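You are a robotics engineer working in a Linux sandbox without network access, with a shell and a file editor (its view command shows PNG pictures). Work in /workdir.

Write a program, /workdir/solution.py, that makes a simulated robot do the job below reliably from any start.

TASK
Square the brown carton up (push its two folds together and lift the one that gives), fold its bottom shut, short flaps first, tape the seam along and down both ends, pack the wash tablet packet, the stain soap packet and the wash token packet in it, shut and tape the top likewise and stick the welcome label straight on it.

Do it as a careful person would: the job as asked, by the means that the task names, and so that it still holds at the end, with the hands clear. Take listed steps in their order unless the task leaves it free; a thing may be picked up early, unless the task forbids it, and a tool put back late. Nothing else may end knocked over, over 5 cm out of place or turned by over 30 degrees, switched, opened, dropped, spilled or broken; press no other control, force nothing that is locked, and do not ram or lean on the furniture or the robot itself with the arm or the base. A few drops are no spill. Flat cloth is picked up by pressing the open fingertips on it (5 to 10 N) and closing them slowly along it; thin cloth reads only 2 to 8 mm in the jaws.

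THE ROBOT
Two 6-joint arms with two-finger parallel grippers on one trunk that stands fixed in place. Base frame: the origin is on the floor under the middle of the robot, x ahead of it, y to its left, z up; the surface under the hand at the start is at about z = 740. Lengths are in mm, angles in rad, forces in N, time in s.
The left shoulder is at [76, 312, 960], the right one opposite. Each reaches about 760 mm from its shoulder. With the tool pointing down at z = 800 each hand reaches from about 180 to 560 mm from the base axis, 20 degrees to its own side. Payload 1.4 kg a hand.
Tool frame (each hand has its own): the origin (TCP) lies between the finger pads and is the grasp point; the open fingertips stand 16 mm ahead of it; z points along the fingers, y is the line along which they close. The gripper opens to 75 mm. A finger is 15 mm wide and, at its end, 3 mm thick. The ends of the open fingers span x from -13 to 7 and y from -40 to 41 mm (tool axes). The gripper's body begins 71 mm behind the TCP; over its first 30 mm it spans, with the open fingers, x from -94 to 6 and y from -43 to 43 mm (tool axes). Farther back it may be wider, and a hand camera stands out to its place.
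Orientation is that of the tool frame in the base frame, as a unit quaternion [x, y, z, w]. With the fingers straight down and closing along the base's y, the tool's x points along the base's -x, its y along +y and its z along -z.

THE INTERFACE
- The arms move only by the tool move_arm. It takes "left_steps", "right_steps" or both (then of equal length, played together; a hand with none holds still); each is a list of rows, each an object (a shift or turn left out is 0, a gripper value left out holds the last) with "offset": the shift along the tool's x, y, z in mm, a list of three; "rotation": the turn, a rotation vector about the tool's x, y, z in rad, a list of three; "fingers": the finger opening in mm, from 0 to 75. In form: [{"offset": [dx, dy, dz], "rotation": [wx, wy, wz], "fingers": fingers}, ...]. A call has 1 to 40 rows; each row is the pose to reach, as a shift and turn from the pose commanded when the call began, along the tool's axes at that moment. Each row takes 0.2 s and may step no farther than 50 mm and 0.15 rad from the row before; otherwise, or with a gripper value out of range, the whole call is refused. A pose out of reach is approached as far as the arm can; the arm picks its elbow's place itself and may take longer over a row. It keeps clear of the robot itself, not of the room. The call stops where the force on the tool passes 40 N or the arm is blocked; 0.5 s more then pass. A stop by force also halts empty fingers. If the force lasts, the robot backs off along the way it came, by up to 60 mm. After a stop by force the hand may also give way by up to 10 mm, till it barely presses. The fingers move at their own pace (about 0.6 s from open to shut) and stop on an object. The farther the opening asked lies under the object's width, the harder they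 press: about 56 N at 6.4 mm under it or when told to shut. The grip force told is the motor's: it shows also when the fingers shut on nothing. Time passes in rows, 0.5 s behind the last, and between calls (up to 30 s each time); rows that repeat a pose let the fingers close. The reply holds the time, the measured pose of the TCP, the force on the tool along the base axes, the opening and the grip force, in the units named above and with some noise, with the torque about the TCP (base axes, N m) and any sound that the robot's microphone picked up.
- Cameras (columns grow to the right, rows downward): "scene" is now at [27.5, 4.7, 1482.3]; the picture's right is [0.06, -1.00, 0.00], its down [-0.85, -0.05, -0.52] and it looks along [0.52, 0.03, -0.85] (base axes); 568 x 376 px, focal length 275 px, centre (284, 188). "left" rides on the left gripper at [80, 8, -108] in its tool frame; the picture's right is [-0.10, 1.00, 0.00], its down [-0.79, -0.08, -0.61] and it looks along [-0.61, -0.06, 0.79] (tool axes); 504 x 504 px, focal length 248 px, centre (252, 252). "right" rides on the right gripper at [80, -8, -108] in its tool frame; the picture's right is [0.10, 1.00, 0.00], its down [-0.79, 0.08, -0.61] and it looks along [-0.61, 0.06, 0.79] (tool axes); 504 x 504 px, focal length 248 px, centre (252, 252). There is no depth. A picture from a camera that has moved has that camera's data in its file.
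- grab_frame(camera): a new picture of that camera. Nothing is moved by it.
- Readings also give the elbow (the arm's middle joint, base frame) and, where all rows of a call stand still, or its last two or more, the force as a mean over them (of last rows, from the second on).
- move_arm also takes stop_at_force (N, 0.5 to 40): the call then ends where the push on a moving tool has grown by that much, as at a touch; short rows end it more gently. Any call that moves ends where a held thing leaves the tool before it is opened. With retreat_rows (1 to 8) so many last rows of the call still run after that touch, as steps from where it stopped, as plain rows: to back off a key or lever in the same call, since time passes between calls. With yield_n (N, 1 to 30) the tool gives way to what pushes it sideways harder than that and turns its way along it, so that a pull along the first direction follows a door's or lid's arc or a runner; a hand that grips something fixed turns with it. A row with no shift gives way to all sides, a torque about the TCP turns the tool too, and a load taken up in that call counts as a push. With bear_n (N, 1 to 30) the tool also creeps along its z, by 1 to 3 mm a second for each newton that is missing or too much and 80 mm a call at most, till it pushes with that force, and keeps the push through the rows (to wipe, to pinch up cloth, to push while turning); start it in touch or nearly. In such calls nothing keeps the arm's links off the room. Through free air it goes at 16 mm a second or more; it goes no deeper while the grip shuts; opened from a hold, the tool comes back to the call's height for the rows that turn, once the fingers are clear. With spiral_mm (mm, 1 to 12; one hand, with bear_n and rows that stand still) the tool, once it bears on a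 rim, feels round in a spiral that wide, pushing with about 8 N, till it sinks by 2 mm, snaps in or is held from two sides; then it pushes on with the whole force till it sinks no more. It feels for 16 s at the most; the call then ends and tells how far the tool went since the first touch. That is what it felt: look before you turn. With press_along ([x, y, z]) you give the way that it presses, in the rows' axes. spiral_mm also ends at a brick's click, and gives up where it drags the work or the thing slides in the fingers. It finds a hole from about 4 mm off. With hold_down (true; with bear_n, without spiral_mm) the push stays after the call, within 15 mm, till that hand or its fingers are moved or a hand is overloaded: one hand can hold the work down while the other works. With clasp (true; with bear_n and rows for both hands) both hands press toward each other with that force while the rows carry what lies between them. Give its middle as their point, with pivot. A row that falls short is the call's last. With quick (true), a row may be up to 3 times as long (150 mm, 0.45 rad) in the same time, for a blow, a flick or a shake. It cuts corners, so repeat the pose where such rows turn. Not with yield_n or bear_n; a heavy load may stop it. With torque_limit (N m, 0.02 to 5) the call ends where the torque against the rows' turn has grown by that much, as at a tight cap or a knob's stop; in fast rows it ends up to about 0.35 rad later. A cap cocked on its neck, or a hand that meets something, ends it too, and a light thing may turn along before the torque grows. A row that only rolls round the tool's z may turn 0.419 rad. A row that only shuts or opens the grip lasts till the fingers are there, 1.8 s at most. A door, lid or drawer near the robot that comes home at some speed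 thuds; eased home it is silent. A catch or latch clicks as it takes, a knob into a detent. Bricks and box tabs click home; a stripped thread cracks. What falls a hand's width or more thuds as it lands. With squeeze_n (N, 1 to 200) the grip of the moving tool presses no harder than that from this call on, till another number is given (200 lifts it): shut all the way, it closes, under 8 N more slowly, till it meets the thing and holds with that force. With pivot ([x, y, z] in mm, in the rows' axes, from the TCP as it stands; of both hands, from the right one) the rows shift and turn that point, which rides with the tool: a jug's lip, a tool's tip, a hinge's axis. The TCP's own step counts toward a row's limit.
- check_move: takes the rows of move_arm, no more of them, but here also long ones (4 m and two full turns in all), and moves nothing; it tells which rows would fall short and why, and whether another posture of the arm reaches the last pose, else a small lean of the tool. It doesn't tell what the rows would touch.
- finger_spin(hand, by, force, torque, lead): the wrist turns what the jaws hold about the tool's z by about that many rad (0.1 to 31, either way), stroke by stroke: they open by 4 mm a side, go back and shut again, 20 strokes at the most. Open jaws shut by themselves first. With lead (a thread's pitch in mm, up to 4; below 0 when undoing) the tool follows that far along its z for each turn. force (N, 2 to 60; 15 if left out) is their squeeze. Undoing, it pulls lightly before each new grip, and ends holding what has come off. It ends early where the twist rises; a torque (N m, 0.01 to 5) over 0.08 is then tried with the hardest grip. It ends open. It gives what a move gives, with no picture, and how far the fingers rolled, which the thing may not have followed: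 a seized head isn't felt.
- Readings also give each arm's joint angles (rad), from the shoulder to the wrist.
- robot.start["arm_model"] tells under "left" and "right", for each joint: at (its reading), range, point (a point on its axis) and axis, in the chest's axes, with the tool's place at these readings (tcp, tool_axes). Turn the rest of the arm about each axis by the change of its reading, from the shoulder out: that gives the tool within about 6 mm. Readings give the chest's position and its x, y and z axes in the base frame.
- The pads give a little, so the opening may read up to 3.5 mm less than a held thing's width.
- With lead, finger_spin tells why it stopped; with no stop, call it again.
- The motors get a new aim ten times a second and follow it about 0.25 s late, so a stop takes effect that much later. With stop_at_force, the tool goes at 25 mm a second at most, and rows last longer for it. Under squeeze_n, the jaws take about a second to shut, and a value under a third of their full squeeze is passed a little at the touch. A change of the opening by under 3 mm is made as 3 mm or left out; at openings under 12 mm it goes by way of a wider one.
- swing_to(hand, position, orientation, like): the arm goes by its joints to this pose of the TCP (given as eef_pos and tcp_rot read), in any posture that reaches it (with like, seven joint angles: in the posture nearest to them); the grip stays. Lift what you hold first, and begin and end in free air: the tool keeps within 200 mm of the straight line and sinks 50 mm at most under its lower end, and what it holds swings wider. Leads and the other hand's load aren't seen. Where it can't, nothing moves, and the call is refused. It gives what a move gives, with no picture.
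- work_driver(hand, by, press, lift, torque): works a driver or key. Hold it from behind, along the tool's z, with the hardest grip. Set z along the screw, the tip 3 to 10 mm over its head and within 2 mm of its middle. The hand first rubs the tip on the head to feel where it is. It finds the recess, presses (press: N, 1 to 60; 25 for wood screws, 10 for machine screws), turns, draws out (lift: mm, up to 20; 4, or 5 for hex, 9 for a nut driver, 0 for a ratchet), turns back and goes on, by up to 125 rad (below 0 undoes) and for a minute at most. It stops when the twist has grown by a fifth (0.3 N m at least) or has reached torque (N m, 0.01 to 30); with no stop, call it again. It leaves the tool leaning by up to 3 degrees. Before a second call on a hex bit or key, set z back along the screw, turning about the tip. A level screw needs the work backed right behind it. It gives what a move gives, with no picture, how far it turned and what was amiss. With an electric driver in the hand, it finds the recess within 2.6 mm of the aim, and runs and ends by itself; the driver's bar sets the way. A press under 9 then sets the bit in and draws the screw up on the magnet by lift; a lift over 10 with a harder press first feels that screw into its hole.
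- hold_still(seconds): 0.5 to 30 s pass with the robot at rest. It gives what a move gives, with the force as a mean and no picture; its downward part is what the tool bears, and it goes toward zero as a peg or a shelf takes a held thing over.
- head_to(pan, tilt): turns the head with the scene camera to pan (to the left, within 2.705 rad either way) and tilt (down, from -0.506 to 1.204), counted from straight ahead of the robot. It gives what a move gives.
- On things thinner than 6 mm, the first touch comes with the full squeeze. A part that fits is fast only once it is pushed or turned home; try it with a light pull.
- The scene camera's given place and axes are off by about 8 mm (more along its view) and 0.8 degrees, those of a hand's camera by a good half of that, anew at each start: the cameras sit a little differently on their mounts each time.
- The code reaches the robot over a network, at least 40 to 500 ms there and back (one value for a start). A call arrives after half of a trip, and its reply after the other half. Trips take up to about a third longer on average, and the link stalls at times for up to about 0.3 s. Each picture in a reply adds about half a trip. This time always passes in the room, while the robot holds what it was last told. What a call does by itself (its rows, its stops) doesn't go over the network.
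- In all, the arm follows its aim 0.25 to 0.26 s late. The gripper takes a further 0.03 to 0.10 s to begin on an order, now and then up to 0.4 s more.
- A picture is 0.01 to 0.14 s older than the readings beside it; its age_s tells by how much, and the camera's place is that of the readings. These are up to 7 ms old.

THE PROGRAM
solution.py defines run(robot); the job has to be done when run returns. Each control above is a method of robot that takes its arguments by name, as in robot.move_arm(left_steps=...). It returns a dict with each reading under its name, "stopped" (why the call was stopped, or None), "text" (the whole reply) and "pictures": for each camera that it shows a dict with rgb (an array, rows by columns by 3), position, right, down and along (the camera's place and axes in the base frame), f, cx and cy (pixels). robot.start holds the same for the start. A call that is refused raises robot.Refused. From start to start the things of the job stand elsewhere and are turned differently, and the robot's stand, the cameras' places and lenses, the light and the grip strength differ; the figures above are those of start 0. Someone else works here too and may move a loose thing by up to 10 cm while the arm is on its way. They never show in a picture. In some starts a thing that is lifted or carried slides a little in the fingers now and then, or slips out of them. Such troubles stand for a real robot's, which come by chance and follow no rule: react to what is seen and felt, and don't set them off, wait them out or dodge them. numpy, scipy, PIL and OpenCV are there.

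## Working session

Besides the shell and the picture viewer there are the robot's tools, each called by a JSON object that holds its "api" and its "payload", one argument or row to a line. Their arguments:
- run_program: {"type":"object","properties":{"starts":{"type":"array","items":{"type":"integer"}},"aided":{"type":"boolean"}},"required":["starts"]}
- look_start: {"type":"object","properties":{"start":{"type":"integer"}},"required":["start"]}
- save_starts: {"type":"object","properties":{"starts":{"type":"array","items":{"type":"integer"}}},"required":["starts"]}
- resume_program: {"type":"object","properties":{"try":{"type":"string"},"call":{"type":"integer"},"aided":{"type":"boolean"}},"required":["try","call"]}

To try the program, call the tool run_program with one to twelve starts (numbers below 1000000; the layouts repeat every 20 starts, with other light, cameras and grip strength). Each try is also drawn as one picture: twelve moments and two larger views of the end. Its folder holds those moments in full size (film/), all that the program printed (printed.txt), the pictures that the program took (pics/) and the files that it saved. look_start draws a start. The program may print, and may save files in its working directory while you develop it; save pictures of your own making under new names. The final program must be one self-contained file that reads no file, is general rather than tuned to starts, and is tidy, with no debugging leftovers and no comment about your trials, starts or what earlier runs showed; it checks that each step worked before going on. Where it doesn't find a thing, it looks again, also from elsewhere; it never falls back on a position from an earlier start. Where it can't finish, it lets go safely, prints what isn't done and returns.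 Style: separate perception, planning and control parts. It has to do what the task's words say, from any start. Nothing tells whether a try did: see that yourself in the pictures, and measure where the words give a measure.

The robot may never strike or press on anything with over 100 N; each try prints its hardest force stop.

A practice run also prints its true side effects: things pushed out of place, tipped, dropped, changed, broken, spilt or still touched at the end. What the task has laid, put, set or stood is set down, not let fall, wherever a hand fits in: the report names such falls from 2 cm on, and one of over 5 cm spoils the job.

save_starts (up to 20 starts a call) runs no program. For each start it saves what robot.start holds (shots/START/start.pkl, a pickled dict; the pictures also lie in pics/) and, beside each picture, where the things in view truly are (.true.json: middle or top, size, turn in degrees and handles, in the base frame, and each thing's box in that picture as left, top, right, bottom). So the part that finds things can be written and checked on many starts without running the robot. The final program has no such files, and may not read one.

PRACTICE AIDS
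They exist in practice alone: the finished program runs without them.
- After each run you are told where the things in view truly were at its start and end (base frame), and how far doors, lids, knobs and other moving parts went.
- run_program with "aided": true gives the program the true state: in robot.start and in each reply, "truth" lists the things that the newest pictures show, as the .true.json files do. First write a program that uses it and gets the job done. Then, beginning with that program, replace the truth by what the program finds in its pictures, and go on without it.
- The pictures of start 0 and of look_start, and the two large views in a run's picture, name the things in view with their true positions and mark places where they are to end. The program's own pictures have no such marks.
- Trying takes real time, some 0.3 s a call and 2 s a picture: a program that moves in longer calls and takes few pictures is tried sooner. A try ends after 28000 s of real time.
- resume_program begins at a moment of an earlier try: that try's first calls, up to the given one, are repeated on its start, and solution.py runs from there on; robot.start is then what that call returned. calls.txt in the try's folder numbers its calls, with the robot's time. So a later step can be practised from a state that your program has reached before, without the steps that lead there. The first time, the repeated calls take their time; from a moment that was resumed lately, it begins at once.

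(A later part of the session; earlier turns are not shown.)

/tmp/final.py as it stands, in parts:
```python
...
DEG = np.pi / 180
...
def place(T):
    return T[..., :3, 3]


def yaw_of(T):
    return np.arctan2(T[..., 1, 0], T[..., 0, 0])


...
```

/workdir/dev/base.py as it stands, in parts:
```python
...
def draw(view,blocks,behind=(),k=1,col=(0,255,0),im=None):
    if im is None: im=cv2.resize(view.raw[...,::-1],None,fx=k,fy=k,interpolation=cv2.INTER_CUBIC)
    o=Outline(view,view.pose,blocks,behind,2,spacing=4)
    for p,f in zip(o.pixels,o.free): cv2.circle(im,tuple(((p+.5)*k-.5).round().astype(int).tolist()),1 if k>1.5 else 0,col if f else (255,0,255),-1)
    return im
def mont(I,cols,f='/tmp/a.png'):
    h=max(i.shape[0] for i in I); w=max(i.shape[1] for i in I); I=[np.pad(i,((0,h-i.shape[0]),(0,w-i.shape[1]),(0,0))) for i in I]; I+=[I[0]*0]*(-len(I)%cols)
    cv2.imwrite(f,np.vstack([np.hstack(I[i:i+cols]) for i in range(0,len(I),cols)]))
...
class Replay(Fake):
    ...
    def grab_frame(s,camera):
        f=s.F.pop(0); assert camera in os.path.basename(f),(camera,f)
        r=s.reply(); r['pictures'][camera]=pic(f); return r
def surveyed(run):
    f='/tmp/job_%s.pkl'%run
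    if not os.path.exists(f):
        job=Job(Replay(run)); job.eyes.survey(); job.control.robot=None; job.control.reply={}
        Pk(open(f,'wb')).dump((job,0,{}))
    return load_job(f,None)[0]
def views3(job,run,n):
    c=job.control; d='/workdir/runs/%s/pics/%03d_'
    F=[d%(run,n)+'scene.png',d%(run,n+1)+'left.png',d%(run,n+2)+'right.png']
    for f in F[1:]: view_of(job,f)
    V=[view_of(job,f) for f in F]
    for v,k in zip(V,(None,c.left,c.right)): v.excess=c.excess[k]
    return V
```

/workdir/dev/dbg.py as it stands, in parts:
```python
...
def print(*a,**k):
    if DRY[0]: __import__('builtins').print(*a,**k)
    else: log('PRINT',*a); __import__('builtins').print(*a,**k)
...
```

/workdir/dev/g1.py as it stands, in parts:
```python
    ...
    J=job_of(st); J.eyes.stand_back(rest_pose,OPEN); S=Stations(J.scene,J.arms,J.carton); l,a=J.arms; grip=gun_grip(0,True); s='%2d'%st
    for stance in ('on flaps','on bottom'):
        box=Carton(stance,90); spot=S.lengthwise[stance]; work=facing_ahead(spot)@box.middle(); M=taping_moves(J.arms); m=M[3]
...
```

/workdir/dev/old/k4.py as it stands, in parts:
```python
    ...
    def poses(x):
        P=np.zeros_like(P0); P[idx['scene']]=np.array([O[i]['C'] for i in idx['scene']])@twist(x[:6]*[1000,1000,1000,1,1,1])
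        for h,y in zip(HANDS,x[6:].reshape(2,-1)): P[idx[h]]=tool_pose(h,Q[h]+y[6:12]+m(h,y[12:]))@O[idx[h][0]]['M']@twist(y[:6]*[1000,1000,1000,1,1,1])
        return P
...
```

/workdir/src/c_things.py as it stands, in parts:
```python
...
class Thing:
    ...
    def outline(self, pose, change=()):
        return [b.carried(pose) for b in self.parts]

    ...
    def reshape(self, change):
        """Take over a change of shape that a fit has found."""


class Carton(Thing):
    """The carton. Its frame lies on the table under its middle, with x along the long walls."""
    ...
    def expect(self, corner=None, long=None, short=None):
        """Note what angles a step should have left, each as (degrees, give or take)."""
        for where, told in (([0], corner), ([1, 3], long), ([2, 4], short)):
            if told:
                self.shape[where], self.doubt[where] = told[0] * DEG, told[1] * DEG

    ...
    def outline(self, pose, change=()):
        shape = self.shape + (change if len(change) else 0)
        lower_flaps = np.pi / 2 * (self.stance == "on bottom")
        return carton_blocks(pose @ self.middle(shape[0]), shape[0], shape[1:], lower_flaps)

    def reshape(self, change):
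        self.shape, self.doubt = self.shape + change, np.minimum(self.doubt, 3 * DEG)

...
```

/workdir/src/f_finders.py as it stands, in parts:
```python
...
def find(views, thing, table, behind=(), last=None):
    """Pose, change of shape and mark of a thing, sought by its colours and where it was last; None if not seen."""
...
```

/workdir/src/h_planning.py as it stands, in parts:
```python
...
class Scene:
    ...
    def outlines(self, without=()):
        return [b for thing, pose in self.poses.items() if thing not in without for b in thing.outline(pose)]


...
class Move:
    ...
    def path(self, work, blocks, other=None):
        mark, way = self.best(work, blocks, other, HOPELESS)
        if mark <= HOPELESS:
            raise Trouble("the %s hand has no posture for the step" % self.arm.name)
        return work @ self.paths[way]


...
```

```bash
cd /workdir/dev; ls ../runs/136_start129/pics | grep png | sed -n 38,70p | tr '\n' ' '; cat ../src/m_control.py; grep -n "def tipping_move" -A32 ../src/i_moves.py; grep -n "def tipped" -A25 ../src/*.py; grep -n "def squaring_angles" -A40 ../src/i_moves.py
```

```text
134_left.png 135_right.png 136_scene.png 138_scene.png 139_left.png 153_scene.png 154_left.png 155_right.png 156_scene.png 157_left.png 158_right.png 159_scene.png 162_scene.png 163_right.png 166_scene.png 167_left.png 168_right.png 170_scene.png 171_right.png 184_scene.png 185_left.png 186_right.png 187_scene.png 189_scene.png 190_left.png 203_scene.png 204_left.png 205_right.png 207_scene.png 208_left.png 216_scene.png 217_left.png 218_right.png # ======================================================================================================================
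# Control
# ======================================================================================================================


def in_rows(paths, step, spin):
    """Cut paths of equal length into rows no longer than a step and a spin."""
    gaps = [gap_between(path[:-1], path[1:]) for path in paths.values()]
    time = np.r_[0, np.cumsum(np.max([np.maximum(d / step, a / spin) for d, a in gaps], 0) + 1e-6)]
    long = np.flatnonzero(np.diff(time) > 1)
    corners = np.unique(np.r_[0, long, long + 1, len(time) - 1])
    ticks = np.concatenate([np.linspace(time[a], time[b], int(np.ceil(time[b] - time[a])) + 1)[1:]
                            for a, b in zip(corners, corners[1:])])
    at = np.interp(ticks, time, np.arange(len(time)))
    leg = np.minimum(at.astype(int), len(time) - 2)
    return {arm: blend(path[leg], path[leg + 1], at - leg) for arm, path in paths.items()}


class Control:
    """Moves the two arms and takes pictures. Poses are true ones; the robot is told them in its own terms."""

    def __init__(self, robot, scene):
        self.robot, self.scene = robot, scene
        self.left, self.right = self.arms = Arm("left"), Arm("right")
        self.left.other, self.right.other = self.right, self.left
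        self.nominal = {arm: Arm(arm.name) for arm in self.arms}    # the arms as the robot believes them to be
        self.scene_camera = None                                    # its true pose, once that is known
        self.excess = {}                                            # of brightness, for each hand's camera and for None
        self.unsure = set(self.arms)                                # arms whose command is known only roughly
        self.halted, self.sounds = None, []
        self.note(robot.start)
        self.told = {arm: self.read_joints(arm) for arm in self.arms}       # the postures last commanded
        for arm, nominal in self.nominal.items():
            nominal.camera = inv(nominal.pose(self.told[arm])) @ told_pose(robot.start["pictures"][arm.name])
            arm.camera = nominal.camera

    def note(self, reply):
        self.reply = reply
        self.sounds += [str(value) for key, value in reply.items() if "heard" in key or "sound" in key]
        for arm in self.arms:
            arm.q, arm.width = self.read_joints(arm), reply[arm.name + "_width"]

    def read_joints(self, arm):
        T = shift(self.reply[arm.name + "_eef_pos"])
        T[:3, :3] = Rotation.from_quat(self.reply[arm.name + "_tcp_rot"]).as_matrix()
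        return self.nominal[arm].joints(T)

    def meant(self, arm):
        """The posture that the last command should give in free air."""
        return self.told[arm] - arm.sag(self.told[arm])

    def aim(self, arm):
        return arm.pose(self.meant(arm))

    def view(self, arm=None):
        """A new picture of a hand's camera, or of the scene camera."""
        name = arm.name if arm else "scene"
        picture = self.robot.grab_frame(camera=name)["pictures"][name]
        pose = told_pose(picture) if self.scene_camera is None else self.scene_camera
        if arm:
            arm.q = self.nominal[arm].joints(told_pose(picture) @ inv(self.nominal[arm].camera))
            pose = arm.pose() @ arm.camera
        return View(picture, pose, np.concatenate([a.hiding() for a in self.arms]), self.excess.get(arm, 0.0))

    def play(self, rows, fingers=None, **options):
        """Send rows of poses ({arm: poses}, of equal length). Returns how many were done before any halt.

        `fingers` gives for an arm an opening, or a first and a last one.
        """
        postures = {arm: arm.joints(poses) for arm, poses in rows.items()}
        postures = {arm: within_limits(q + arm.sag(q)) for arm, q in postures.items()}
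        count = len(next(iter(rows.values())))
        for first in range(0, count, 40):
            steps = {}
            for arm, q in postures.items():
                relative = inv(self.nominal[arm].pose(self.told[arm])) @ self.nominal[arm].pose(q[first:first + 40])
                steps[arm.name + "_steps"] = [dict(offset=p.tolist(), rotation=w.tolist())
                                              for p, w in zip(place(relative), rotvec(relative))]
                if fingers and arm in fingers:
                    ramp = np.linspace(*np.broadcast_to(fingers[arm], 2), count + 1)[1 + first:]
                    for row, opening in zip(steps[arm.name + "_steps"], ramp):
                        row["fingers"] = float(min(opening, OPEN))
            strain = {arm: self.told[arm] - arm.q for arm in rows}
            try:
                self.note(self.robot.move_arm(**steps, **options))
            except self.robot.Refused as refusal:
                raise Trouble("a move was refused: %s" % refusal) from None
            shortfalls = ("%s: %s" % item for item in self.reply.items() if "out of reach" in item[0])
            self.halted = self.reply["stopped"] or next(shortfalls, None)
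            if self.reply["stopped"]:       # a stop slackens both arms, and a loaded one gives way after it
                self.told = {arm: arm.q for arm in self.arms}
                self.unsure |= {arm for arm in self.arms if arm.holding or "left the tool" not in self.halted}
            elif self.halted:
                self.told.update({arm: arm.q + strain[arm] for arm in rows})
                self.unsure |= set(rows)
            if self.halted:
                return first + int(re.findall(r"row (\d+)", self.halted + " row 1")[0]) - 1
            self.told.update({arm: q[first:first + 40][-1] for arm, q in postures.items()})
        return count

    def follow(self, paths, step=20.0, spin=0.1, fingers=None, **options):
        """Go straight from pose to pose ({arm: pose or poses}), the hands in step with each other."""
        for _ in range(8):
            rows = in_rows({arm: np.r_[self.aim(arm)[None], np.reshape(path, (-1, 4, 4))] for arm, path in paths.items()}, step, spin)
            done = self.play(rows, fingers, **options)
            if not self.halted:
                return
            if "left the tool" not in self.halted or any(arm.holding for arm in paths):
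                break
            paths = {arm: poses[done:] for arm, poses in rows.items()}      # empty fingers that brush card can seem to lose it
            fingers = fingers and {arm: np.ravel(opening)[-1] for arm, opening in fingers.items()}
        raise Trouble("a move ended early: " + self.halted)

    def grip(self, arms, opening, **options):
        """Open or shut the jaws, and again if the robot halts them on the way."""
        for _ in range(3):
            self.play({arm: self.aim(arm)[None] for arm in arms}, dict.fromkeys(arms, opening), **options)
            if "left the tool" not in (self.halted or ""):
                break

    def lift(self, arms, by=50.0):
        """Stop pressing and go straight up."""
        self.follow({arm: shift(0, 0, np.array([6, by])) @ arm.pose() for arm in arms}, 12)

    def ease_off(self, arm, fingers=None):
        """Stop pressing and draw a hand back a little, as far as that can be done."""
        back = shift(0, 0, 20) @ arm.pose() @ shift(0, 0, -25)
        self.play(in_rows({arm: np.array([self.aim(arm), arm.pose()])}, 10, 0.1), fingers)
        self.play(in_rows({arm: np.array([self.aim(arm), back])}, 10, 0.1))

    def restate(self, arm):
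        """Tell a hand in free air its pose outright, if a call that ended early has left its command in doubt."""
        if arm in self.unsure:
            q = within_limits(self.told[arm], 0.05)
            self.told[arm], T = q, self.nominal[arm].pose(q)
            goal = dict(position=place(T).tolist(), orientation=Rotation.from_matrix(T[:3, :3]).as_quat().tolist())
            with contextlib.suppress(self.robot.Refused):
                self.note(self.robot.swing_to(hand=arm.name, like=np.insert(q, 2, 0).tolist(), **goal))
                self.unsure.discard(arm)

    def travel(self, arm, goal, opening=None, without=(), step=40.0):
        """Bring a hand to a pose through free air, round whatever is in the way."""
        q = arm.joints(goal)
        if joint_margin(q) < -0.02:
            raise Trouble("a place is out of the %s hand's reach" % arm.name)
        hand = arm.hand_balls()
        if opening is not None:
            hand = np.r_[arm.hand_balls(max(opening, arm.width)), finger_balls(min(opening, arm.width))]
        for room in (22, 35, 50):
            self.restate(arm)
            way = route(arm, arm.q, q, hand, self.scene.blocks(without), arm.other.hiding(), room)
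            postures = [np.linspace(a, b, int(np.abs(b - a).max() / 0.05) + 2)[1:] for a, b in zip(way, way[1:])]
            try:
                return self.follow({arm: arm.pose(np.concatenate(postures))}, step, 0.13 * step / 40, None if opening is None else {arm: opening})
            except Trouble:
                if room == 50 or "out of reach" not in (self.halted or ""):
                    raise

    def corrected(self, arm, goal, gain=1.0):
        """The command that should bring a hand to a pose under the load that it bears now."""
        return arm.pose(within_limits(self.meant(arm) + gain * (arm.joints(goal) - arm.q)))

    def settle(self, goals, within=1.5):
        """Take up the joints' sag and friction, so that the hands reach some poses, unless they rest on something."""
        def miss(arm):
            return np.linalg.norm(place(goals[arm] @ TIP) - arm.tip())

        aims, hardly_less = {arm: self.aim(arm) for arm in goals}, {arm: max(8, 0.7 * miss(arm)) for arm in goals}
        for last in (False, False, True):
            if max(map(miss, goals)) < within:
                break
            resting = [arm for arm in goals if last and miss(arm) > hardly_less[arm]]
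            self.follow({arm: aims[arm] if arm in resting else self.corrected(arm, T) for arm, T in goals.items()})


class Contact:
    """Leads a tool point from pose to pose while it bears on something, and learns what the stiffness model misses."""

    def __init__(self, arm, point=place(TIP)):
        self.arm, self.point = arm, point
        self.trim, self.goal, self.normal = np.zeros(6), None, None

    def at(self):
        return carry(self.arm.pose(), self.point)

    def command(self, goal, force=np.zeros(3)):
        arm, q = self.arm, self.arm.joints(goal)
        self.goal, self.normal = goal, unit(force + 1e-9) * np.any(force)
        return arm.pose(q + arm.strain(q, force, self.point) + self.trim)

    def learn(self, gain=0.6):
        """Trim the next commands by what the last one has missed, except in the direction of the force."""
        along = self.normal * ((self.at() - carry(self.goal, self.point)) @ self.normal)
        self.trim = np.clip(self.trim + gain * (self.arm.joints(shift(along) @ self.goal) - self.arm.q), -0.12, 0.12)


142:def tipping_move(arm, tube, poses):
143-    """Take the near upper flap of the lying tube between the jaws and carry it through those poses.
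144-
145-    The hand comes down on it at a slope, and keeps that slope until the rising flap lies along its fingers.
146-    """
147-    x, tilt, roll, slope = grid([-50, -25, 0, 25, 50], np.arange(-50, 51, 10), [0, 180], [20, 30, 45])
148-    corner = tube.shape[0]
149-    flap = poses @ shift(SHORT / 2 * np.cos(corner) + x, 11 - LONG_HINGE - FLAP, 1.5 * BOARD + SHORT * np.sin(corner))
150-    pitched = flap @ turn(EX, np.pi / 2 - np.maximum(slope * DEG - TIPPING, 0))
151-    hands = pitched @ turn(EY, tilt * DEG) @ DOWN @ turn(EZ, roll * DEG)
152-    paths = hands @ shift(0, 0, np.r_[-55, np.full(len(TIPPING) - 1, -5)])
153-    paths = np.concatenate([paths, shift(0, 0, 55) @ paths[:, -1:]], 1)
154-    return Move(arm, paths, (np.abs(x) / 200 + 0.5 * (1 - np.cos(tilt * DEG)) + (slope - 20) / 80)[:, 0], 44)
155-
156-
157-class Clasp:
158-    """Holding the carton between both hands, by the walls that face left and right, and taking it from start to goal.
159-
160-    On the way it may spin about the line between the hands, its near side going up; that line then goes through its
161-    centre of gravity, which lies toward the open flaps.
162-    """
163-
164-    def __init__(self, carton, start, goal, spin=0.0):
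165-        quarter = turn(EZ, -np.round(yaw_of(start if spin else blend(start, goal, 0.5)) / (np.pi / 2)) * np.pi / 2)
166-        half = (LONG if abs(quarter[0, 1]) > 0.5 else SHORT) / 2 + BOARD
167-        axis = carry(inv(quarter), place(carton.middle())) + carry(turn(EY, -spin), (14 if spin else 20) * EZ)
168-        u = np.r_[0, np.linspace(0, 1, 3 + int(abs(spin) / 0.4)), 1]
169-        balls = carry_balls(turn(EY, spin * u) @ shift(-axis) @ inv(quarter), carton.balls())
170-        lift = -balls[..., 2].min(1)
171-        lift[1:-1] = np.minimum(lift[1:-1] + 55, lift.max() + 24) if spin else lift[1:-1] + 6
172-        axes = blend(start, goal, u) @ quarter @ shift(axis[0] * (1 - u), 0, lift)
173-        order = np.r_[0, 0, np.arange(len(u)), -1, -1]
174-        self.axes = shift(0, 0, np.r_[45, np.zeros(len(u) + 2), 45]) @ axes[order]
../src/i_moves.py:134:def tipped(tube, start, goal):
../src/i_moves.py-135-    """Poses of the lying tube while it tips over its far edge and is brought to a goal."""
../src/i_moves.py-136-    reach, height = LONG_HINGE + FLAP, place(tube.middle())[2]
../src/i_moves.py-137-    rolled = shift(0, reach, 0) @ turn(EX, -TIPPING) @ shift(0, -reach, 0)
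../src/i_moves.py-138-    home = np.clip(TIPPING / (45 * DEG) - 1, 0, 1)
../src/i_moves.py-139-    return blend(start, goal @ shift(0, -reach - height, 0), home) @ shift(0, 0, 4 * np.sin(np.pi * home)) @ rolled
../src/i_moves.py-140-
../src/i_moves.py-141-
../src/i_moves.py-142-def tipping_move(arm, tube, poses):
../src/i_moves.py-143-    """Take the near upper flap of the lying tube between the jaws and carry it through those poses.
../src/i_moves.py-144-
../src/i_moves.py-145-    The hand comes down on it at a slope, and keeps that slope until the rising flap lies along its fingers.
../src/i_moves.py-146-    """
../src/i_moves.py-147-    x, tilt, roll, slope = grid([-50, -25, 0, 25, 50], np.arange(-50, 51, 10), [0, 180], [20, 30, 45])
../src/i_moves.py-148-    corner = tube.shape[0]
../src/i_moves.py-149-    flap = poses @ shift(SHORT / 2 * np.cos(corner) + x, 11 - LONG_HINGE - FLAP, 1.5 * BOARD + SHORT * np.sin(corner))
../src/i_moves.py-150-    pitched = flap @ turn(EX, np.pi / 2 - np.maximum(slope * DEG - TIPPING, 0))
../src/i_moves.py-151-    hands = pitched @ turn(EY, tilt * DEG) @ DOWN @ turn(EZ, roll * DEG)
../src/i_moves.py-152-    paths = hands @ shift(0, 0, np.r_[-55, np.full(len(TIPPING) - 1, -5)])
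../src/i_moves.py-153-    paths = np.concatenate([paths, shift(0, 0, 55) @ paths[:, -1:]], 1)
../src/i_moves.py-154-    return Move(arm, paths, (np.abs(x) / 200 + 0.5 * (1 - np.cos(tilt * DEG)) + (slope - 20) / 80)[:, 0], 44)
../src/i_moves.py-155-
../src/i_moves.py-156-
../src/i_moves.py-157-class Clasp:
../src/i_moves.py-158-    """Holding the carton between both hands, by the walls that face left and right, and taking it from start to goal.
../src/i_moves.py-159-
113:def squaring_angles(corner):
114-    """The angles (rad) between the walls through which the carton is taken; from the last it springs back to square."""
115-    angles = np.array([15, 30, 45, 60, 75, 90, 103, 115, 126]) * DEG
116-    return np.r_[corner, angles[angles > corner + 7 * DEG]]
117-
118-
119-def squaring_moves(arms, corner=2 * DEG):
120-    """The hands touch the table beside the carton; the left one bars one fold, and the right takes the other round."""
121-    a, half = np.r_[corner, squaring_angles(corner)], (LONG + SHORT * np.cos(corner)) / 2
122-    pitch, x = grid([0, 10, 20], [0, -20])
123-    lean, cost = np.interp(np.r_[0, a], [45 * DEG, 105 * DEG], [40, 55]), (pitch / 100 - x / 200)[:, 0]
124-    apart = np.r_[16, 16, 2 + 0 * a[1:]]
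125-    barring = half + apart, 0 * lean
126-    rising = (LONG - half + apart + np.r_[SHORT, SHORT * np.cos(a) + 3 * np.sin(a)],
127-              np.r_[0, (SHORT + 2) * np.sin(a) - 2])
128-    return [Move(arm, hovering(reaching(arm, x, y, z, lean, pitch)), cost).within(ACROSS) for arm, (y, z) in zip(arms, (barring, rising))]
129-
130-
131-TIPPING = np.array([0, 0, 10, 20, 30, 45, 60, 75, 90]) * DEG
132-
133-
134-def tipped(tube, start, goal):
135-    """Poses of the lying tube while it tips over its far edge and is brought to a goal."""
136-    reach, height = LONG_HINGE + FLAP, place(tube.middle())[2]
137-    rolled = shift(0, reach, 0) @ turn(EX, -TIPPING) @ shift(0, -reach, 0)
138-    home = np.clip(TIPPING / (45 * DEG) - 1, 0, 1)
139-    return blend(start, goal @ shift(0, -reach - height, 0), home) @ shift(0, 0, 4 * np.sin(np.pi * home)) @ rolled
140-
141-
142-def tipping_move(arm, tube, poses):
143-    """Take the near upper flap of the lying tube between the jaws and carry it through those poses.
144-
145-    The hand comes down on it at a slope, and keeps that slope until the rising flap lies along its fingers.
146-    """
147-    x, tilt, roll, slope = grid([-50, -25, 0, 25, 50], np.arange(-50, 51, 10), [0, 180], [20, 30, 45])
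148-    corner = tube.shape[0]
149-    flap = poses @ shift(SHORT / 2 * np.cos(corner) + x, 11 - LONG_HINGE - FLAP, 1.5 * BOARD + SHORT * np.sin(corner))
150-    pitched = flap @ turn(EX, np.pi / 2 - np.maximum(slope * DEG - TIPPING, 0))
151-    hands = pitched @ turn(EY, tilt * DEG) @ DOWN @ turn(EZ, roll * DEG)
152-    paths = hands @ shift(0, 0, np.r_[-55, np.full(len(TIPPING) - 1, -5)])
153-    paths = np.concatenate([paths, shift(0, 0, 55) @ paths[:, -1:]], 1)
```

```bash
cd /workdir/dev; cat > t_129.py <<'E'
from base import *
import time
run='136_start129'; job=surveyed(run); sc=job.scene
print('flat',place(sc.poses[job.carton]).round(),yaw_of(sc.poses[job.carton])/DEG)
def rep(s,f): 
    if f is None: print('   ',s.stance,round(s.shape[0]/DEG),None); return
    print('   ',s.stance,round(s.shape[0]/DEG),'->',round((s.shape[0]+f[1][0])/DEG,1),place(f[0]).round(),round(yaw_of(f[0])/DEG),'mark %.2f'%f[2])
behind=sc.outlines([job.carton])
last=sc.poses[job.carton]
I=[]
for n in (133,153,156,166,184):
    V=views3(job,run,n); print(n)
    best=None
    for st,c in (('lying',50),('lying',60),('lying',70),('lying',75),('lying',110),('on flaps',104),('on flaps',118)):
        s=Carton(st,c); s.expect(corner=(c,10),long=(0,4),short=(0,4))
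        f=find(V,s,sc.table,behind,last); rep(s,f)
        if f and (best is None or f[2]>best[1][2]): best=s,f
    s,f=best; s.reshape(f[1]); last=f[0]
    I+=[draw(v,s.outline(f[0]),behind,k=1) for v in V]
mont(I[:9],3)
E
time python3 t_129.py
```

```text
SEE #0 leaflet 1.84 [686 136  -2]
SEE #0 label 1.87 [ 574 -241 -101]
SEE #0 tape gun 1.81 [ 455 -473  -17]
SEE #0 carton 1.87 [362 -33 -78] [2 0 0 0 0]
SEE #0 wash tablet packet 1.93 [461 391  51]
SEE #0 stain soap packet 1.92 [586 218 104]
SEE #0 wash token packet 1.95 [434 259 173]
flat [362. -33. 740.] -77.78405388143182
133
    lying 50 -> 63.3 [344. -24. 740.] -84 mark 1.88
    lying 60 -> 63.3 [344. -24. 740.] -84 mark 1.88
    lying 70 -> 63.3 [344. -24. 740.] -84 mark 1.89
    lying 75 -> 63.4 [344. -24. 740.] -84 mark 1.89
    lying 110 None
    on flaps 104 None
    on flaps 118 None
153
    lying 50 -> 56.4 [472. -16. 740.] -73 mark 1.85
    lying 60 -> 56.4 [472. -16. 740.] -73 mark 1.84
    lying 70 -> 56.4 [472. -16. 740.] -73 mark 1.84
    lying 75 -> 88.5 [449.   6. 740.] -163 mark 1.36
    lying 110 None
    on flaps 104 -> 101.3 [416.  -1. 740.] -71 mark 1.35
    on flaps 118 None
156
    lying 50 -> 56.3 [472. -15. 740.] -73 mark 1.84
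    lying 60 -> 56.3 [472. -16. 740.] -73 mark 1.84
    lying 70 -> 56.3 [472. -16. 740.] -73 mark 1.84
    lying 75 -> 56.4 [472. -16. 740.] -73 mark 1.85
    lying 110 -> 56.4 [472. -16. 740.] -73 mark 1.84
    on flaps 104 -> 94.0 [415.   6. 740.] -71 mark 1.40
    on flaps 118 None
166
    lying 50 -> 56.4 [472. -15. 740.] -73 mark 1.85
    lying 60 -> 56.4 [472. -15. 740.] -73 mark 1.85
    lying 70 -> 56.4 [472. -15. 740.] -73 mark 1.85
    lying 75 -> 56.4 [472. -15. 740.] -73 mark 1.84
    lying 110 -> 56.5 [472. -15. 740.] -73 mark 1.85
    on flaps 104 None
    on flaps 118 None
184
    lying 50 -> 55.9 [474. -14. 740.] -73 mark 1.86
    lying 60 -> 56.0 [474. -14. 740.] -73 mark 1.86
    lying 70 -> 56.0 [474. -14. 740.] -73 mark 1.87
    lying 75 -> 56.0 [474. -14. 740.] -73 mark 1.85
    lying 110 -> 56.0 [474. -14. 740.] -73 mark 1.87
    on flaps 104 None
    on flaps 118 None
real	1m5.601s
user	1m33.204s
sys	0m0.848s
```

View /tmp/a.png

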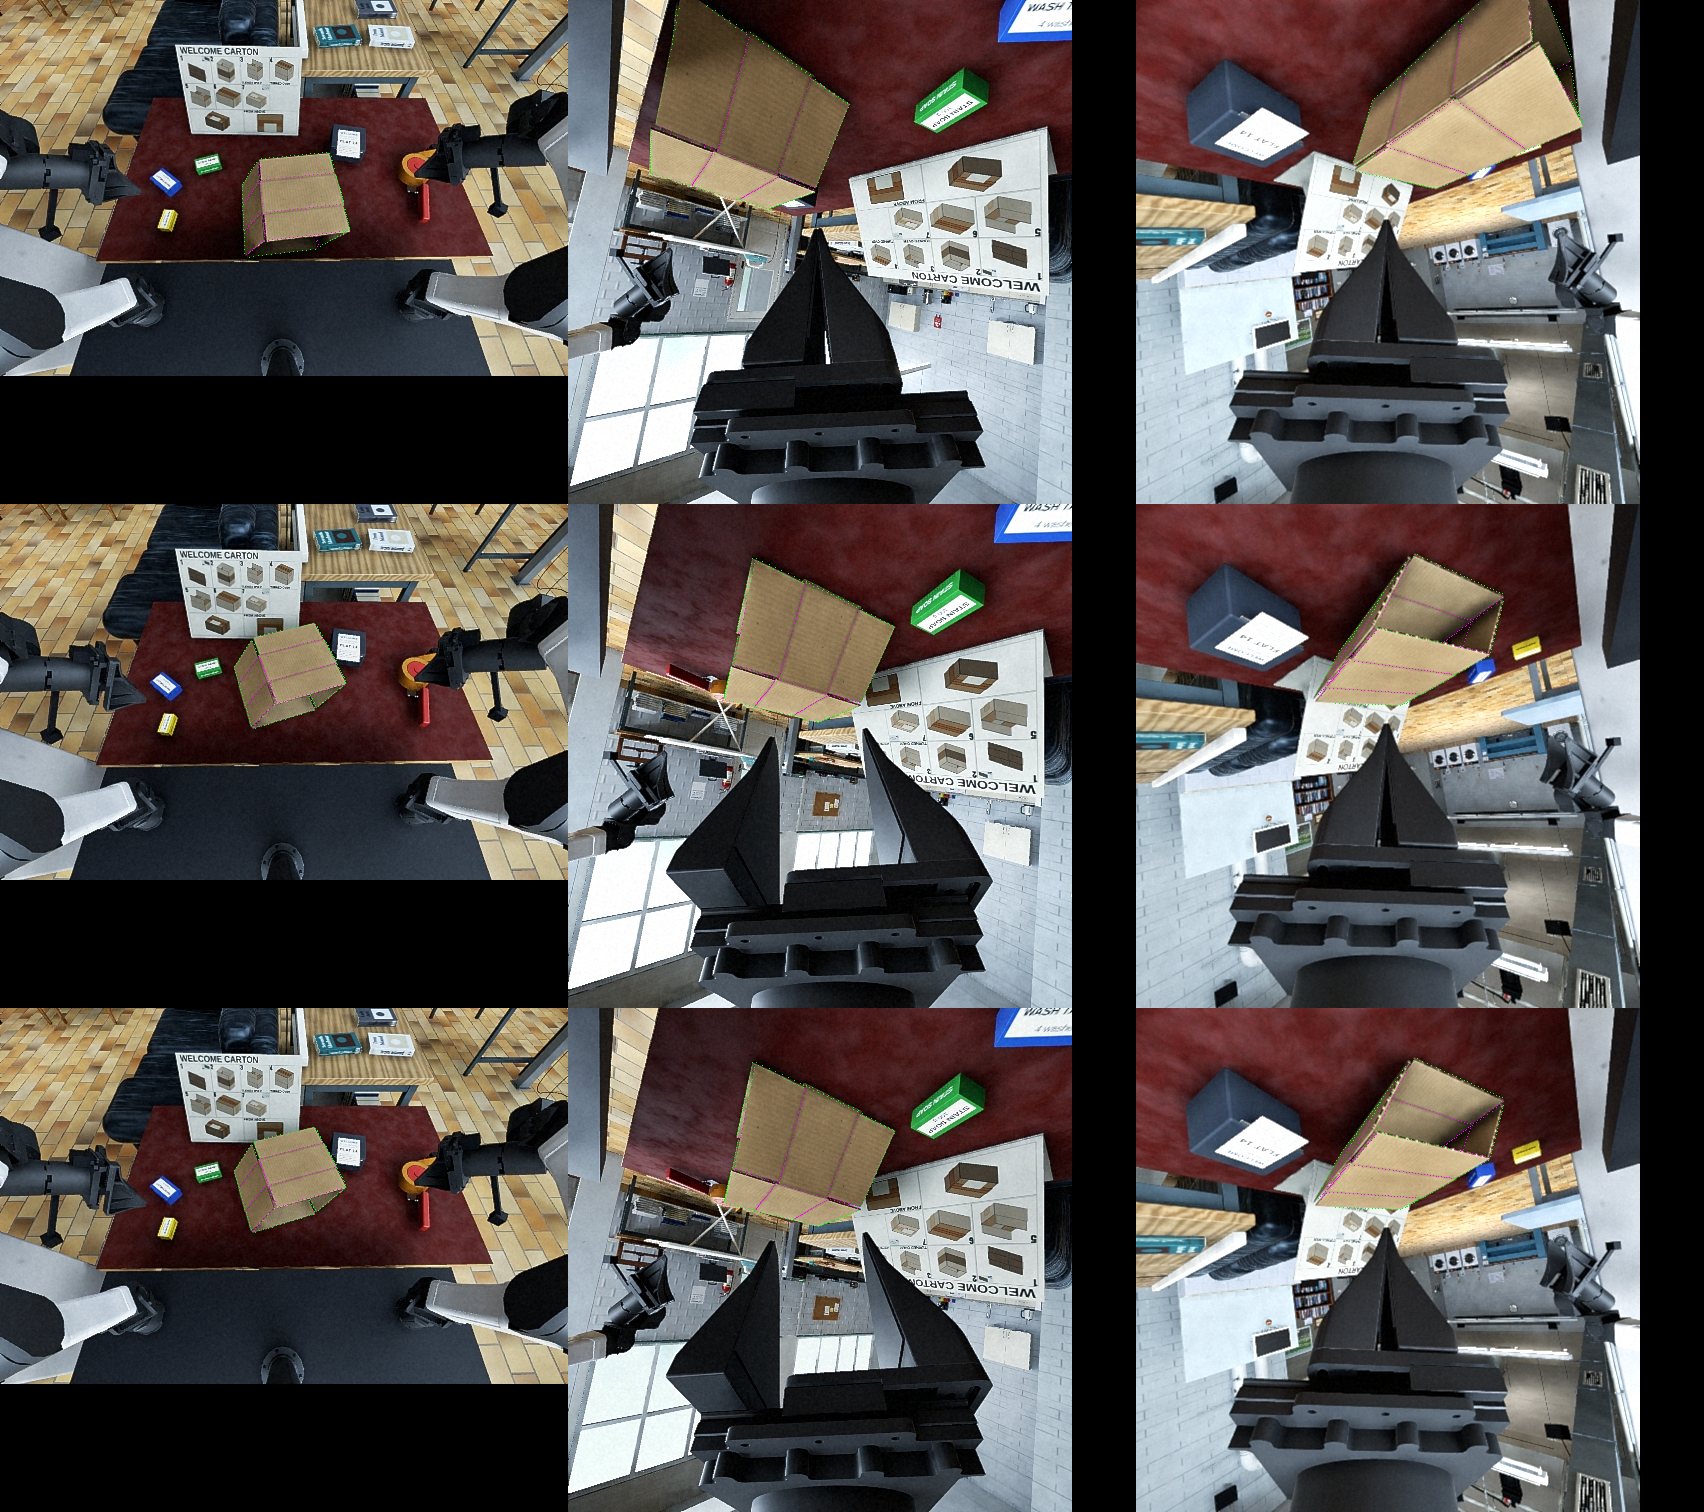

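```bash
cd /workdir; cat > solution.py <<'E'
def run(robot):
    for k in ('left_eef_pos','left_width','left_finger_force','left_ft_force','right_eef_pos','right_width','stopped'):
        print(k, robot.start.get(k))
    for c in ('scene','left','right'):
        robot.grab_frame(camera=c)
E
```

```text
(no output)
```

{"api": "resume_program", "payload": {
  "try": "136_start129",
  "call": 124
}}

```text
start 129: the program ran to its end; ended at 195 s after 3 calls; force stops 0; side effects: wc carton back bottom is still touched; picture: runs/138_start129/film.png
truly, at the start (base frame, mm): brown carton middle [343.0, 38.0, 742.0], turned -77.0 degrees; wash tablet packet middle [454.0, 390.0, 758.0], turned 51.0 degrees; brown carton inside top [299.0, 29.0, 818.0], turned -77.0 degrees; stain soap packet middle [581.0, 218.0, 755.0], turned -74.0 degrees; wash token packet middle [429.0, 257.0, 755.0], turned 173.0 degrees; welcome label middle [575.0, -240.0, 815.0], turned -100.0 degrees; brown carton back bottom flap middle [289.0, -127.0, 751.0], turned to 0.0 degrees (shut 90.0, open 0.0); brown carton front bottom flap middle [256.0, 19.0, 742.0], turned to 0.0 degrees (shut 90.0, open 0.0); brown carton back wall middle [376.0, -108.0, 751.0], turned to 178.0 degrees (shut 90.0, open 0.0); brown carton left bottom flap middle [252.0, 54.0, 748.0], turned to 0.0 degrees (shut 90.0, open 0.0); brown carton left wall middle [335.0, 73.0, 748.0], turned to 2.0 degrees (shut 90.0, open 0.0); brown carton left top flap middle [418.0, 91.0, 748.0], turned to 0.0 degrees (shut 90.0, open 0.0); brown carton back top flap middle [462.0, -88.0, 751.0], turned to 0.0 degrees (shut 90.0, open 0.0); brown carton front top flap middle [429.0, 58.0,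 742.0], turned to 0.0 degrees (shut 90.0, open 0.0); label feeder middle [601.0, -245.0, 777.0], turned -100.0 degrees
truly, at the end (base frame, mm): brown carton middle [337.0, 10.0, 742.0], turned -84.0 degrees; wash tablet packet middle [454.0, 390.0, 758.0], turned 51.0 degrees; stain soap packet middle [530.0, 258.0, 755.0], turned -72.0 degrees; wash token packet middle [316.0, 356.0, 755.0], turned 174.0 degrees; welcome label middle [575.0, -240.0, 815.0], turned -100.0 degrees; brown carton back bottom flap middle [257.0, -69.0, 877.0], turned to 0.6 degrees (shut 90.0, open 0.0); brown carton right bottom flap middle [269.0, -145.0, 809.0], turned to -0.0 degrees (shut 90.0, open 0.0); brown carton back wall middle [345.0, -60.0, 878.0], turned to 118.2 degrees (shut 90.0, open 0.0); brown carton right wall middle [353.0, -136.0, 809.0], turned to 61.8 degrees (shut 90.0, open 0.0); brown carton front bottom flap middle [249.0, 1.0, 742.0], turned to 0.6 degrees (shut 90.0, open 0.0); brown carton left bottom flap middle [245.0, 77.0, 811.0], turned to 0.0 degrees (shut 90.0, open 0.0); brown carton back top flap middle [433.0, -50.0, 878.0], turned to 0.0 degrees (shut 90.0, open 0.0); brown carton right top flap middle [438.0, -127.0, 809.0], turned to -0.0 degrees (shut 90.0, open 0.0); brown carton left wall middle [329.0, 86.0, 811.0], turned to 61.8 degrees (shut 90.0, open 0.0); brown carton left top flap middle [414.0, 95.0, 810.0], turned to 1.4 degrees (shut 90.0, open 0.0); red tape gun middle [454.0, -474.0, 769.0], turned -15.0 degrees
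truly, parts that move: brown carton back bottom flap turns from 90 (shut) to 0 (open) degrees: 0 at the start, 0 to 0.6 on the way, 0.6 at the end; brown carton front bottom flap turns from 90 (shut) to 0 (open) degrees: 0 at the start, 0 to 0.6 on the way, 0.6 at the end; brown carton back wall turns from 90 (shut) to 0 (open) degrees: 178 at the start, 56.3 to 178 on the way, 118.2 at the end; brown carton left bottom flap turns from 90 (shut) to 0 (open) degrees: 0 at the start, 0 to 0 on the way, 0 at the end; brown carton left wall turns from 90 (shut) to 0 (open) degrees: 2 at the start, 2 to 123.7 on the way, 61.8 at the end; brown carton left top flap turns from 90 (shut) to 0 (open) degrees: 0 at the start, 0 to 2.2 on the way, 1.4 at the end; brown carton back top flap turns from 90 (shut) to 0 (open) degrees: 0 at the start, 0 to 0 on the way, 0 at the end; brown carton front top flap turns from 90 (shut) to 0 (open) degrees: 0 at the start, 0 to 0 on the way, 0 at the end
left_eef_pos [248.5, -102.0, 874.6]
left_width 20.5
left_finger_force 0.1
left_ft_force [-0.3, -0.3, 0.4]
right_eef_pos [308.7, -314.6, 1030.5]
right_width 0.0
stopped None
```

```bash
cd /workdir/dev; cat > three.py <<'E'
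import cv2,glob,sys,os,numpy as np
R=[]
for run in sys.argv[1:]:
    F=sorted(glob.glob('/workdir/runs/%s/pics/*.png'%run),key=lambda s:int(os.path.basename(s).split('_')[0]))[-3:]
    I=[cv2.imread(f) for f in F]; I=[cv2.resize(i[70:310,140:420],(588,504),interpolation=cv2.INTER_CUBIC) if 'scene' in f else i for i,f in zip(I,F)]
    R.append(np.hstack(I))
cv2.imwrite('/tmp/a.png',cv2.resize(np.vstack(R),None,fx=.8,fy=.8,interpolation=cv2.INTER_AREA))
E
python3 three.py 138_start129
```

```text
(no output)
```

View /tmp/a.png

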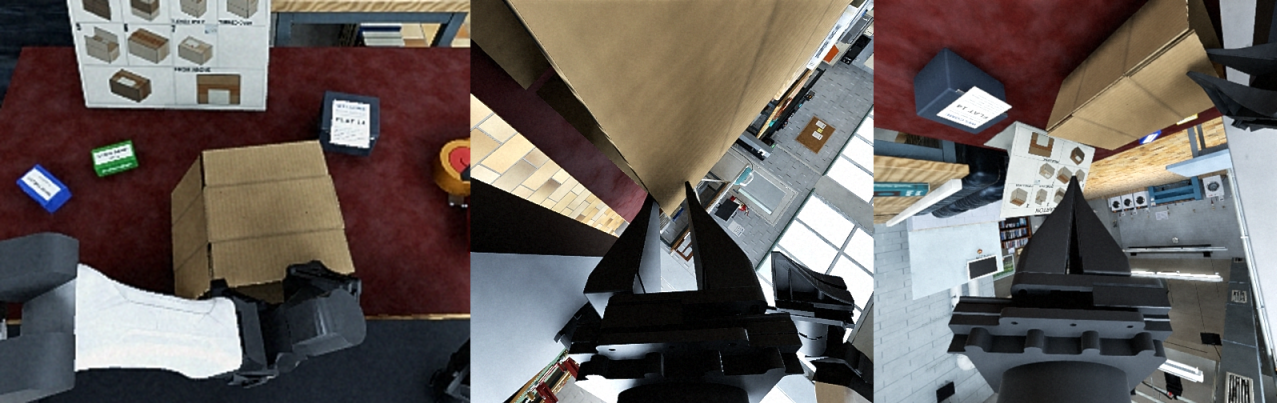

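{"api": "resume_program", "payload": {
  "try": "136_start129",
  "call": 125
}}

```text
start 129: the program ran to its end; ended at 202 s after 3 calls; force stops 0; side effects: wc carton back bottom is still touched; picture: runs/139_start129/film.png
truly, at the start (base frame, mm): brown carton middle [343.0, 38.0, 742.0], turned -77.0 degrees; wash tablet packet middle [454.0, 390.0, 758.0], turned 51.0 degrees; brown carton inside top [299.0, 29.0, 818.0], turned -77.0 degrees; stain soap packet middle [581.0, 218.0, 755.0], turned -74.0 degrees; wash token packet middle [429.0, 257.0, 755.0], turned 173.0 degrees; welcome label middle [575.0, -240.0, 815.0], turned -100.0 degrees; brown carton back bottom flap middle [289.0, -127.0, 751.0], turned to 0.0 degrees (shut 90.0, open 0.0); brown carton front bottom flap middle [256.0, 19.0, 742.0], turned to 0.0 degrees (shut 90.0, open 0.0); brown carton back wall middle [376.0, -108.0, 751.0], turned to 178.0 degrees (shut 90.0, open 0.0); brown carton left bottom flap middle [252.0, 54.0, 748.0], turned to 0.0 degrees (shut 90.0, open 0.0); brown carton left wall middle [335.0, 73.0, 748.0], turned to 2.0 degrees (shut 90.0, open 0.0); brown carton left top flap middle [418.0, 91.0, 748.0], turned to 0.0 degrees (shut 90.0, open 0.0); brown carton back top flap middle [462.0, -88.0, 751.0], turned to 0.0 degrees (shut 90.0, open 0.0); brown carton front top flap middle [429.0, 58.0, 742.0], turned to 0.0 degrees (shut 90.0, open 0.0); label feeder middle [601.0, -245.0, 777.0], turned -100.0 degrees
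truly, at the end (base frame, mm): brown carton middle [395.0, 10.0, 811.0], turned -73.0 degrees; brown carton inside top [400.0, 12.0, 899.0], turned -73.0 degrees; wash token packet middle [316.0, 356.0, 755.0], turned 174.0 degrees; welcome label middle [575.0, -240.0, 815.0], turned -100.0 degrees; brown carton back bottom flap middle [416.0, -54.0, 975.0], turned to -0.0 degrees (shut 90.0, open 0.0); brown carton right bottom flap middle [405.0, -139.0, 914.0], turned to -0.0 degrees (shut 90.0, open 0.0); brown carton back wall middle [487.0, -33.0, 925.0], turned to 116.9 degrees (shut 90.0, open 0.0); brown carton right wall middle [473.0, -119.0, 867.0], turned to 63.1 degrees (shut 90.0, open 0.0); brown carton front bottom flap middle [324.0, -11.0, 860.0], turned to 0.6 degrees (shut 90.0, open 0.0); brown carton left bottom flap middle [342.0, 76.0, 916.0], turned to 0.0 degrees (shut 90.0, open 0.0); brown carton back top flap middle [558.0, -12.0, 876.0], turned to 0.0 degrees (shut 90.0, open 0.0); brown carton left wall middle [410.0, 96.0, 869.0], turned to 63.1 degrees (shut 90.0, open 0.0); brown carton right top flap middle [540.0, -98.0, 820.0], turned to -0.0 degrees (shut 90.0, open 0.0); brown carton front top flap middle [466.0, 31.0, 762.0], turned to 0.7 degrees (shut 90.0, open 0.0); brown carton left top flap middle [477.0, 115.0, 821.0], turned to 1.4 degrees (shut 90.0, open 0.0); label feeder middle [601.0, -245.0, 777.0], turned -100.0 degrees
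truly, parts that move: brown carton back bottom flap turns from 90 (shut) to 0 (open) degrees: 0 at the start, 0 to 0.6 on the way, -0 at the end; brown carton front bottom flap turns from 90 (shut) to 0 (open) degrees: 0 at the start, 0 to 0.6 on the way, 0.6 at the end; brown carton back wall turns from 90 (shut) to 0 (open) degrees: 178 at the start, 116.9 to 178 on the way, 116.9 at the end; brown carton left bottom flap turns from 90 (shut) to 0 (open) degrees: 0 at the start, 0 to 0 on the way, 0 at the end; brown carton left wall turns from 90 (shut) to 0 (open) degrees: 2 at the start, 2 to 63.1 on the way, 63.1 at the end; brown carton left top flap turns from 90 (shut) to 0 (open) degrees: 0 at the start, 0 to 1.4 on the way, 1.4 at the end; brown carton back top flap turns from 90 (shut) to 0 (open) degrees: 0 at the start, 0 to 0 on the way, 0 at the end; brown carton front top flap turns from 90 (shut) to 0 (open) degrees: 0 at the start, 0 to 0.7 on the way, 0.7 at the end
left_eef_pos [408.8, -84.7, 995.6]
left_width 20.5
left_finger_force 0.2
left_ft_force [-3.4, 3.6, -1.0]
right_eef_pos [308.7, -314.5, 1030.8]
right_width 0.0
stopped None
```

```bash
cd /workdir/dev; python3 three.py 139_start129
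```

```text
(no output)
```

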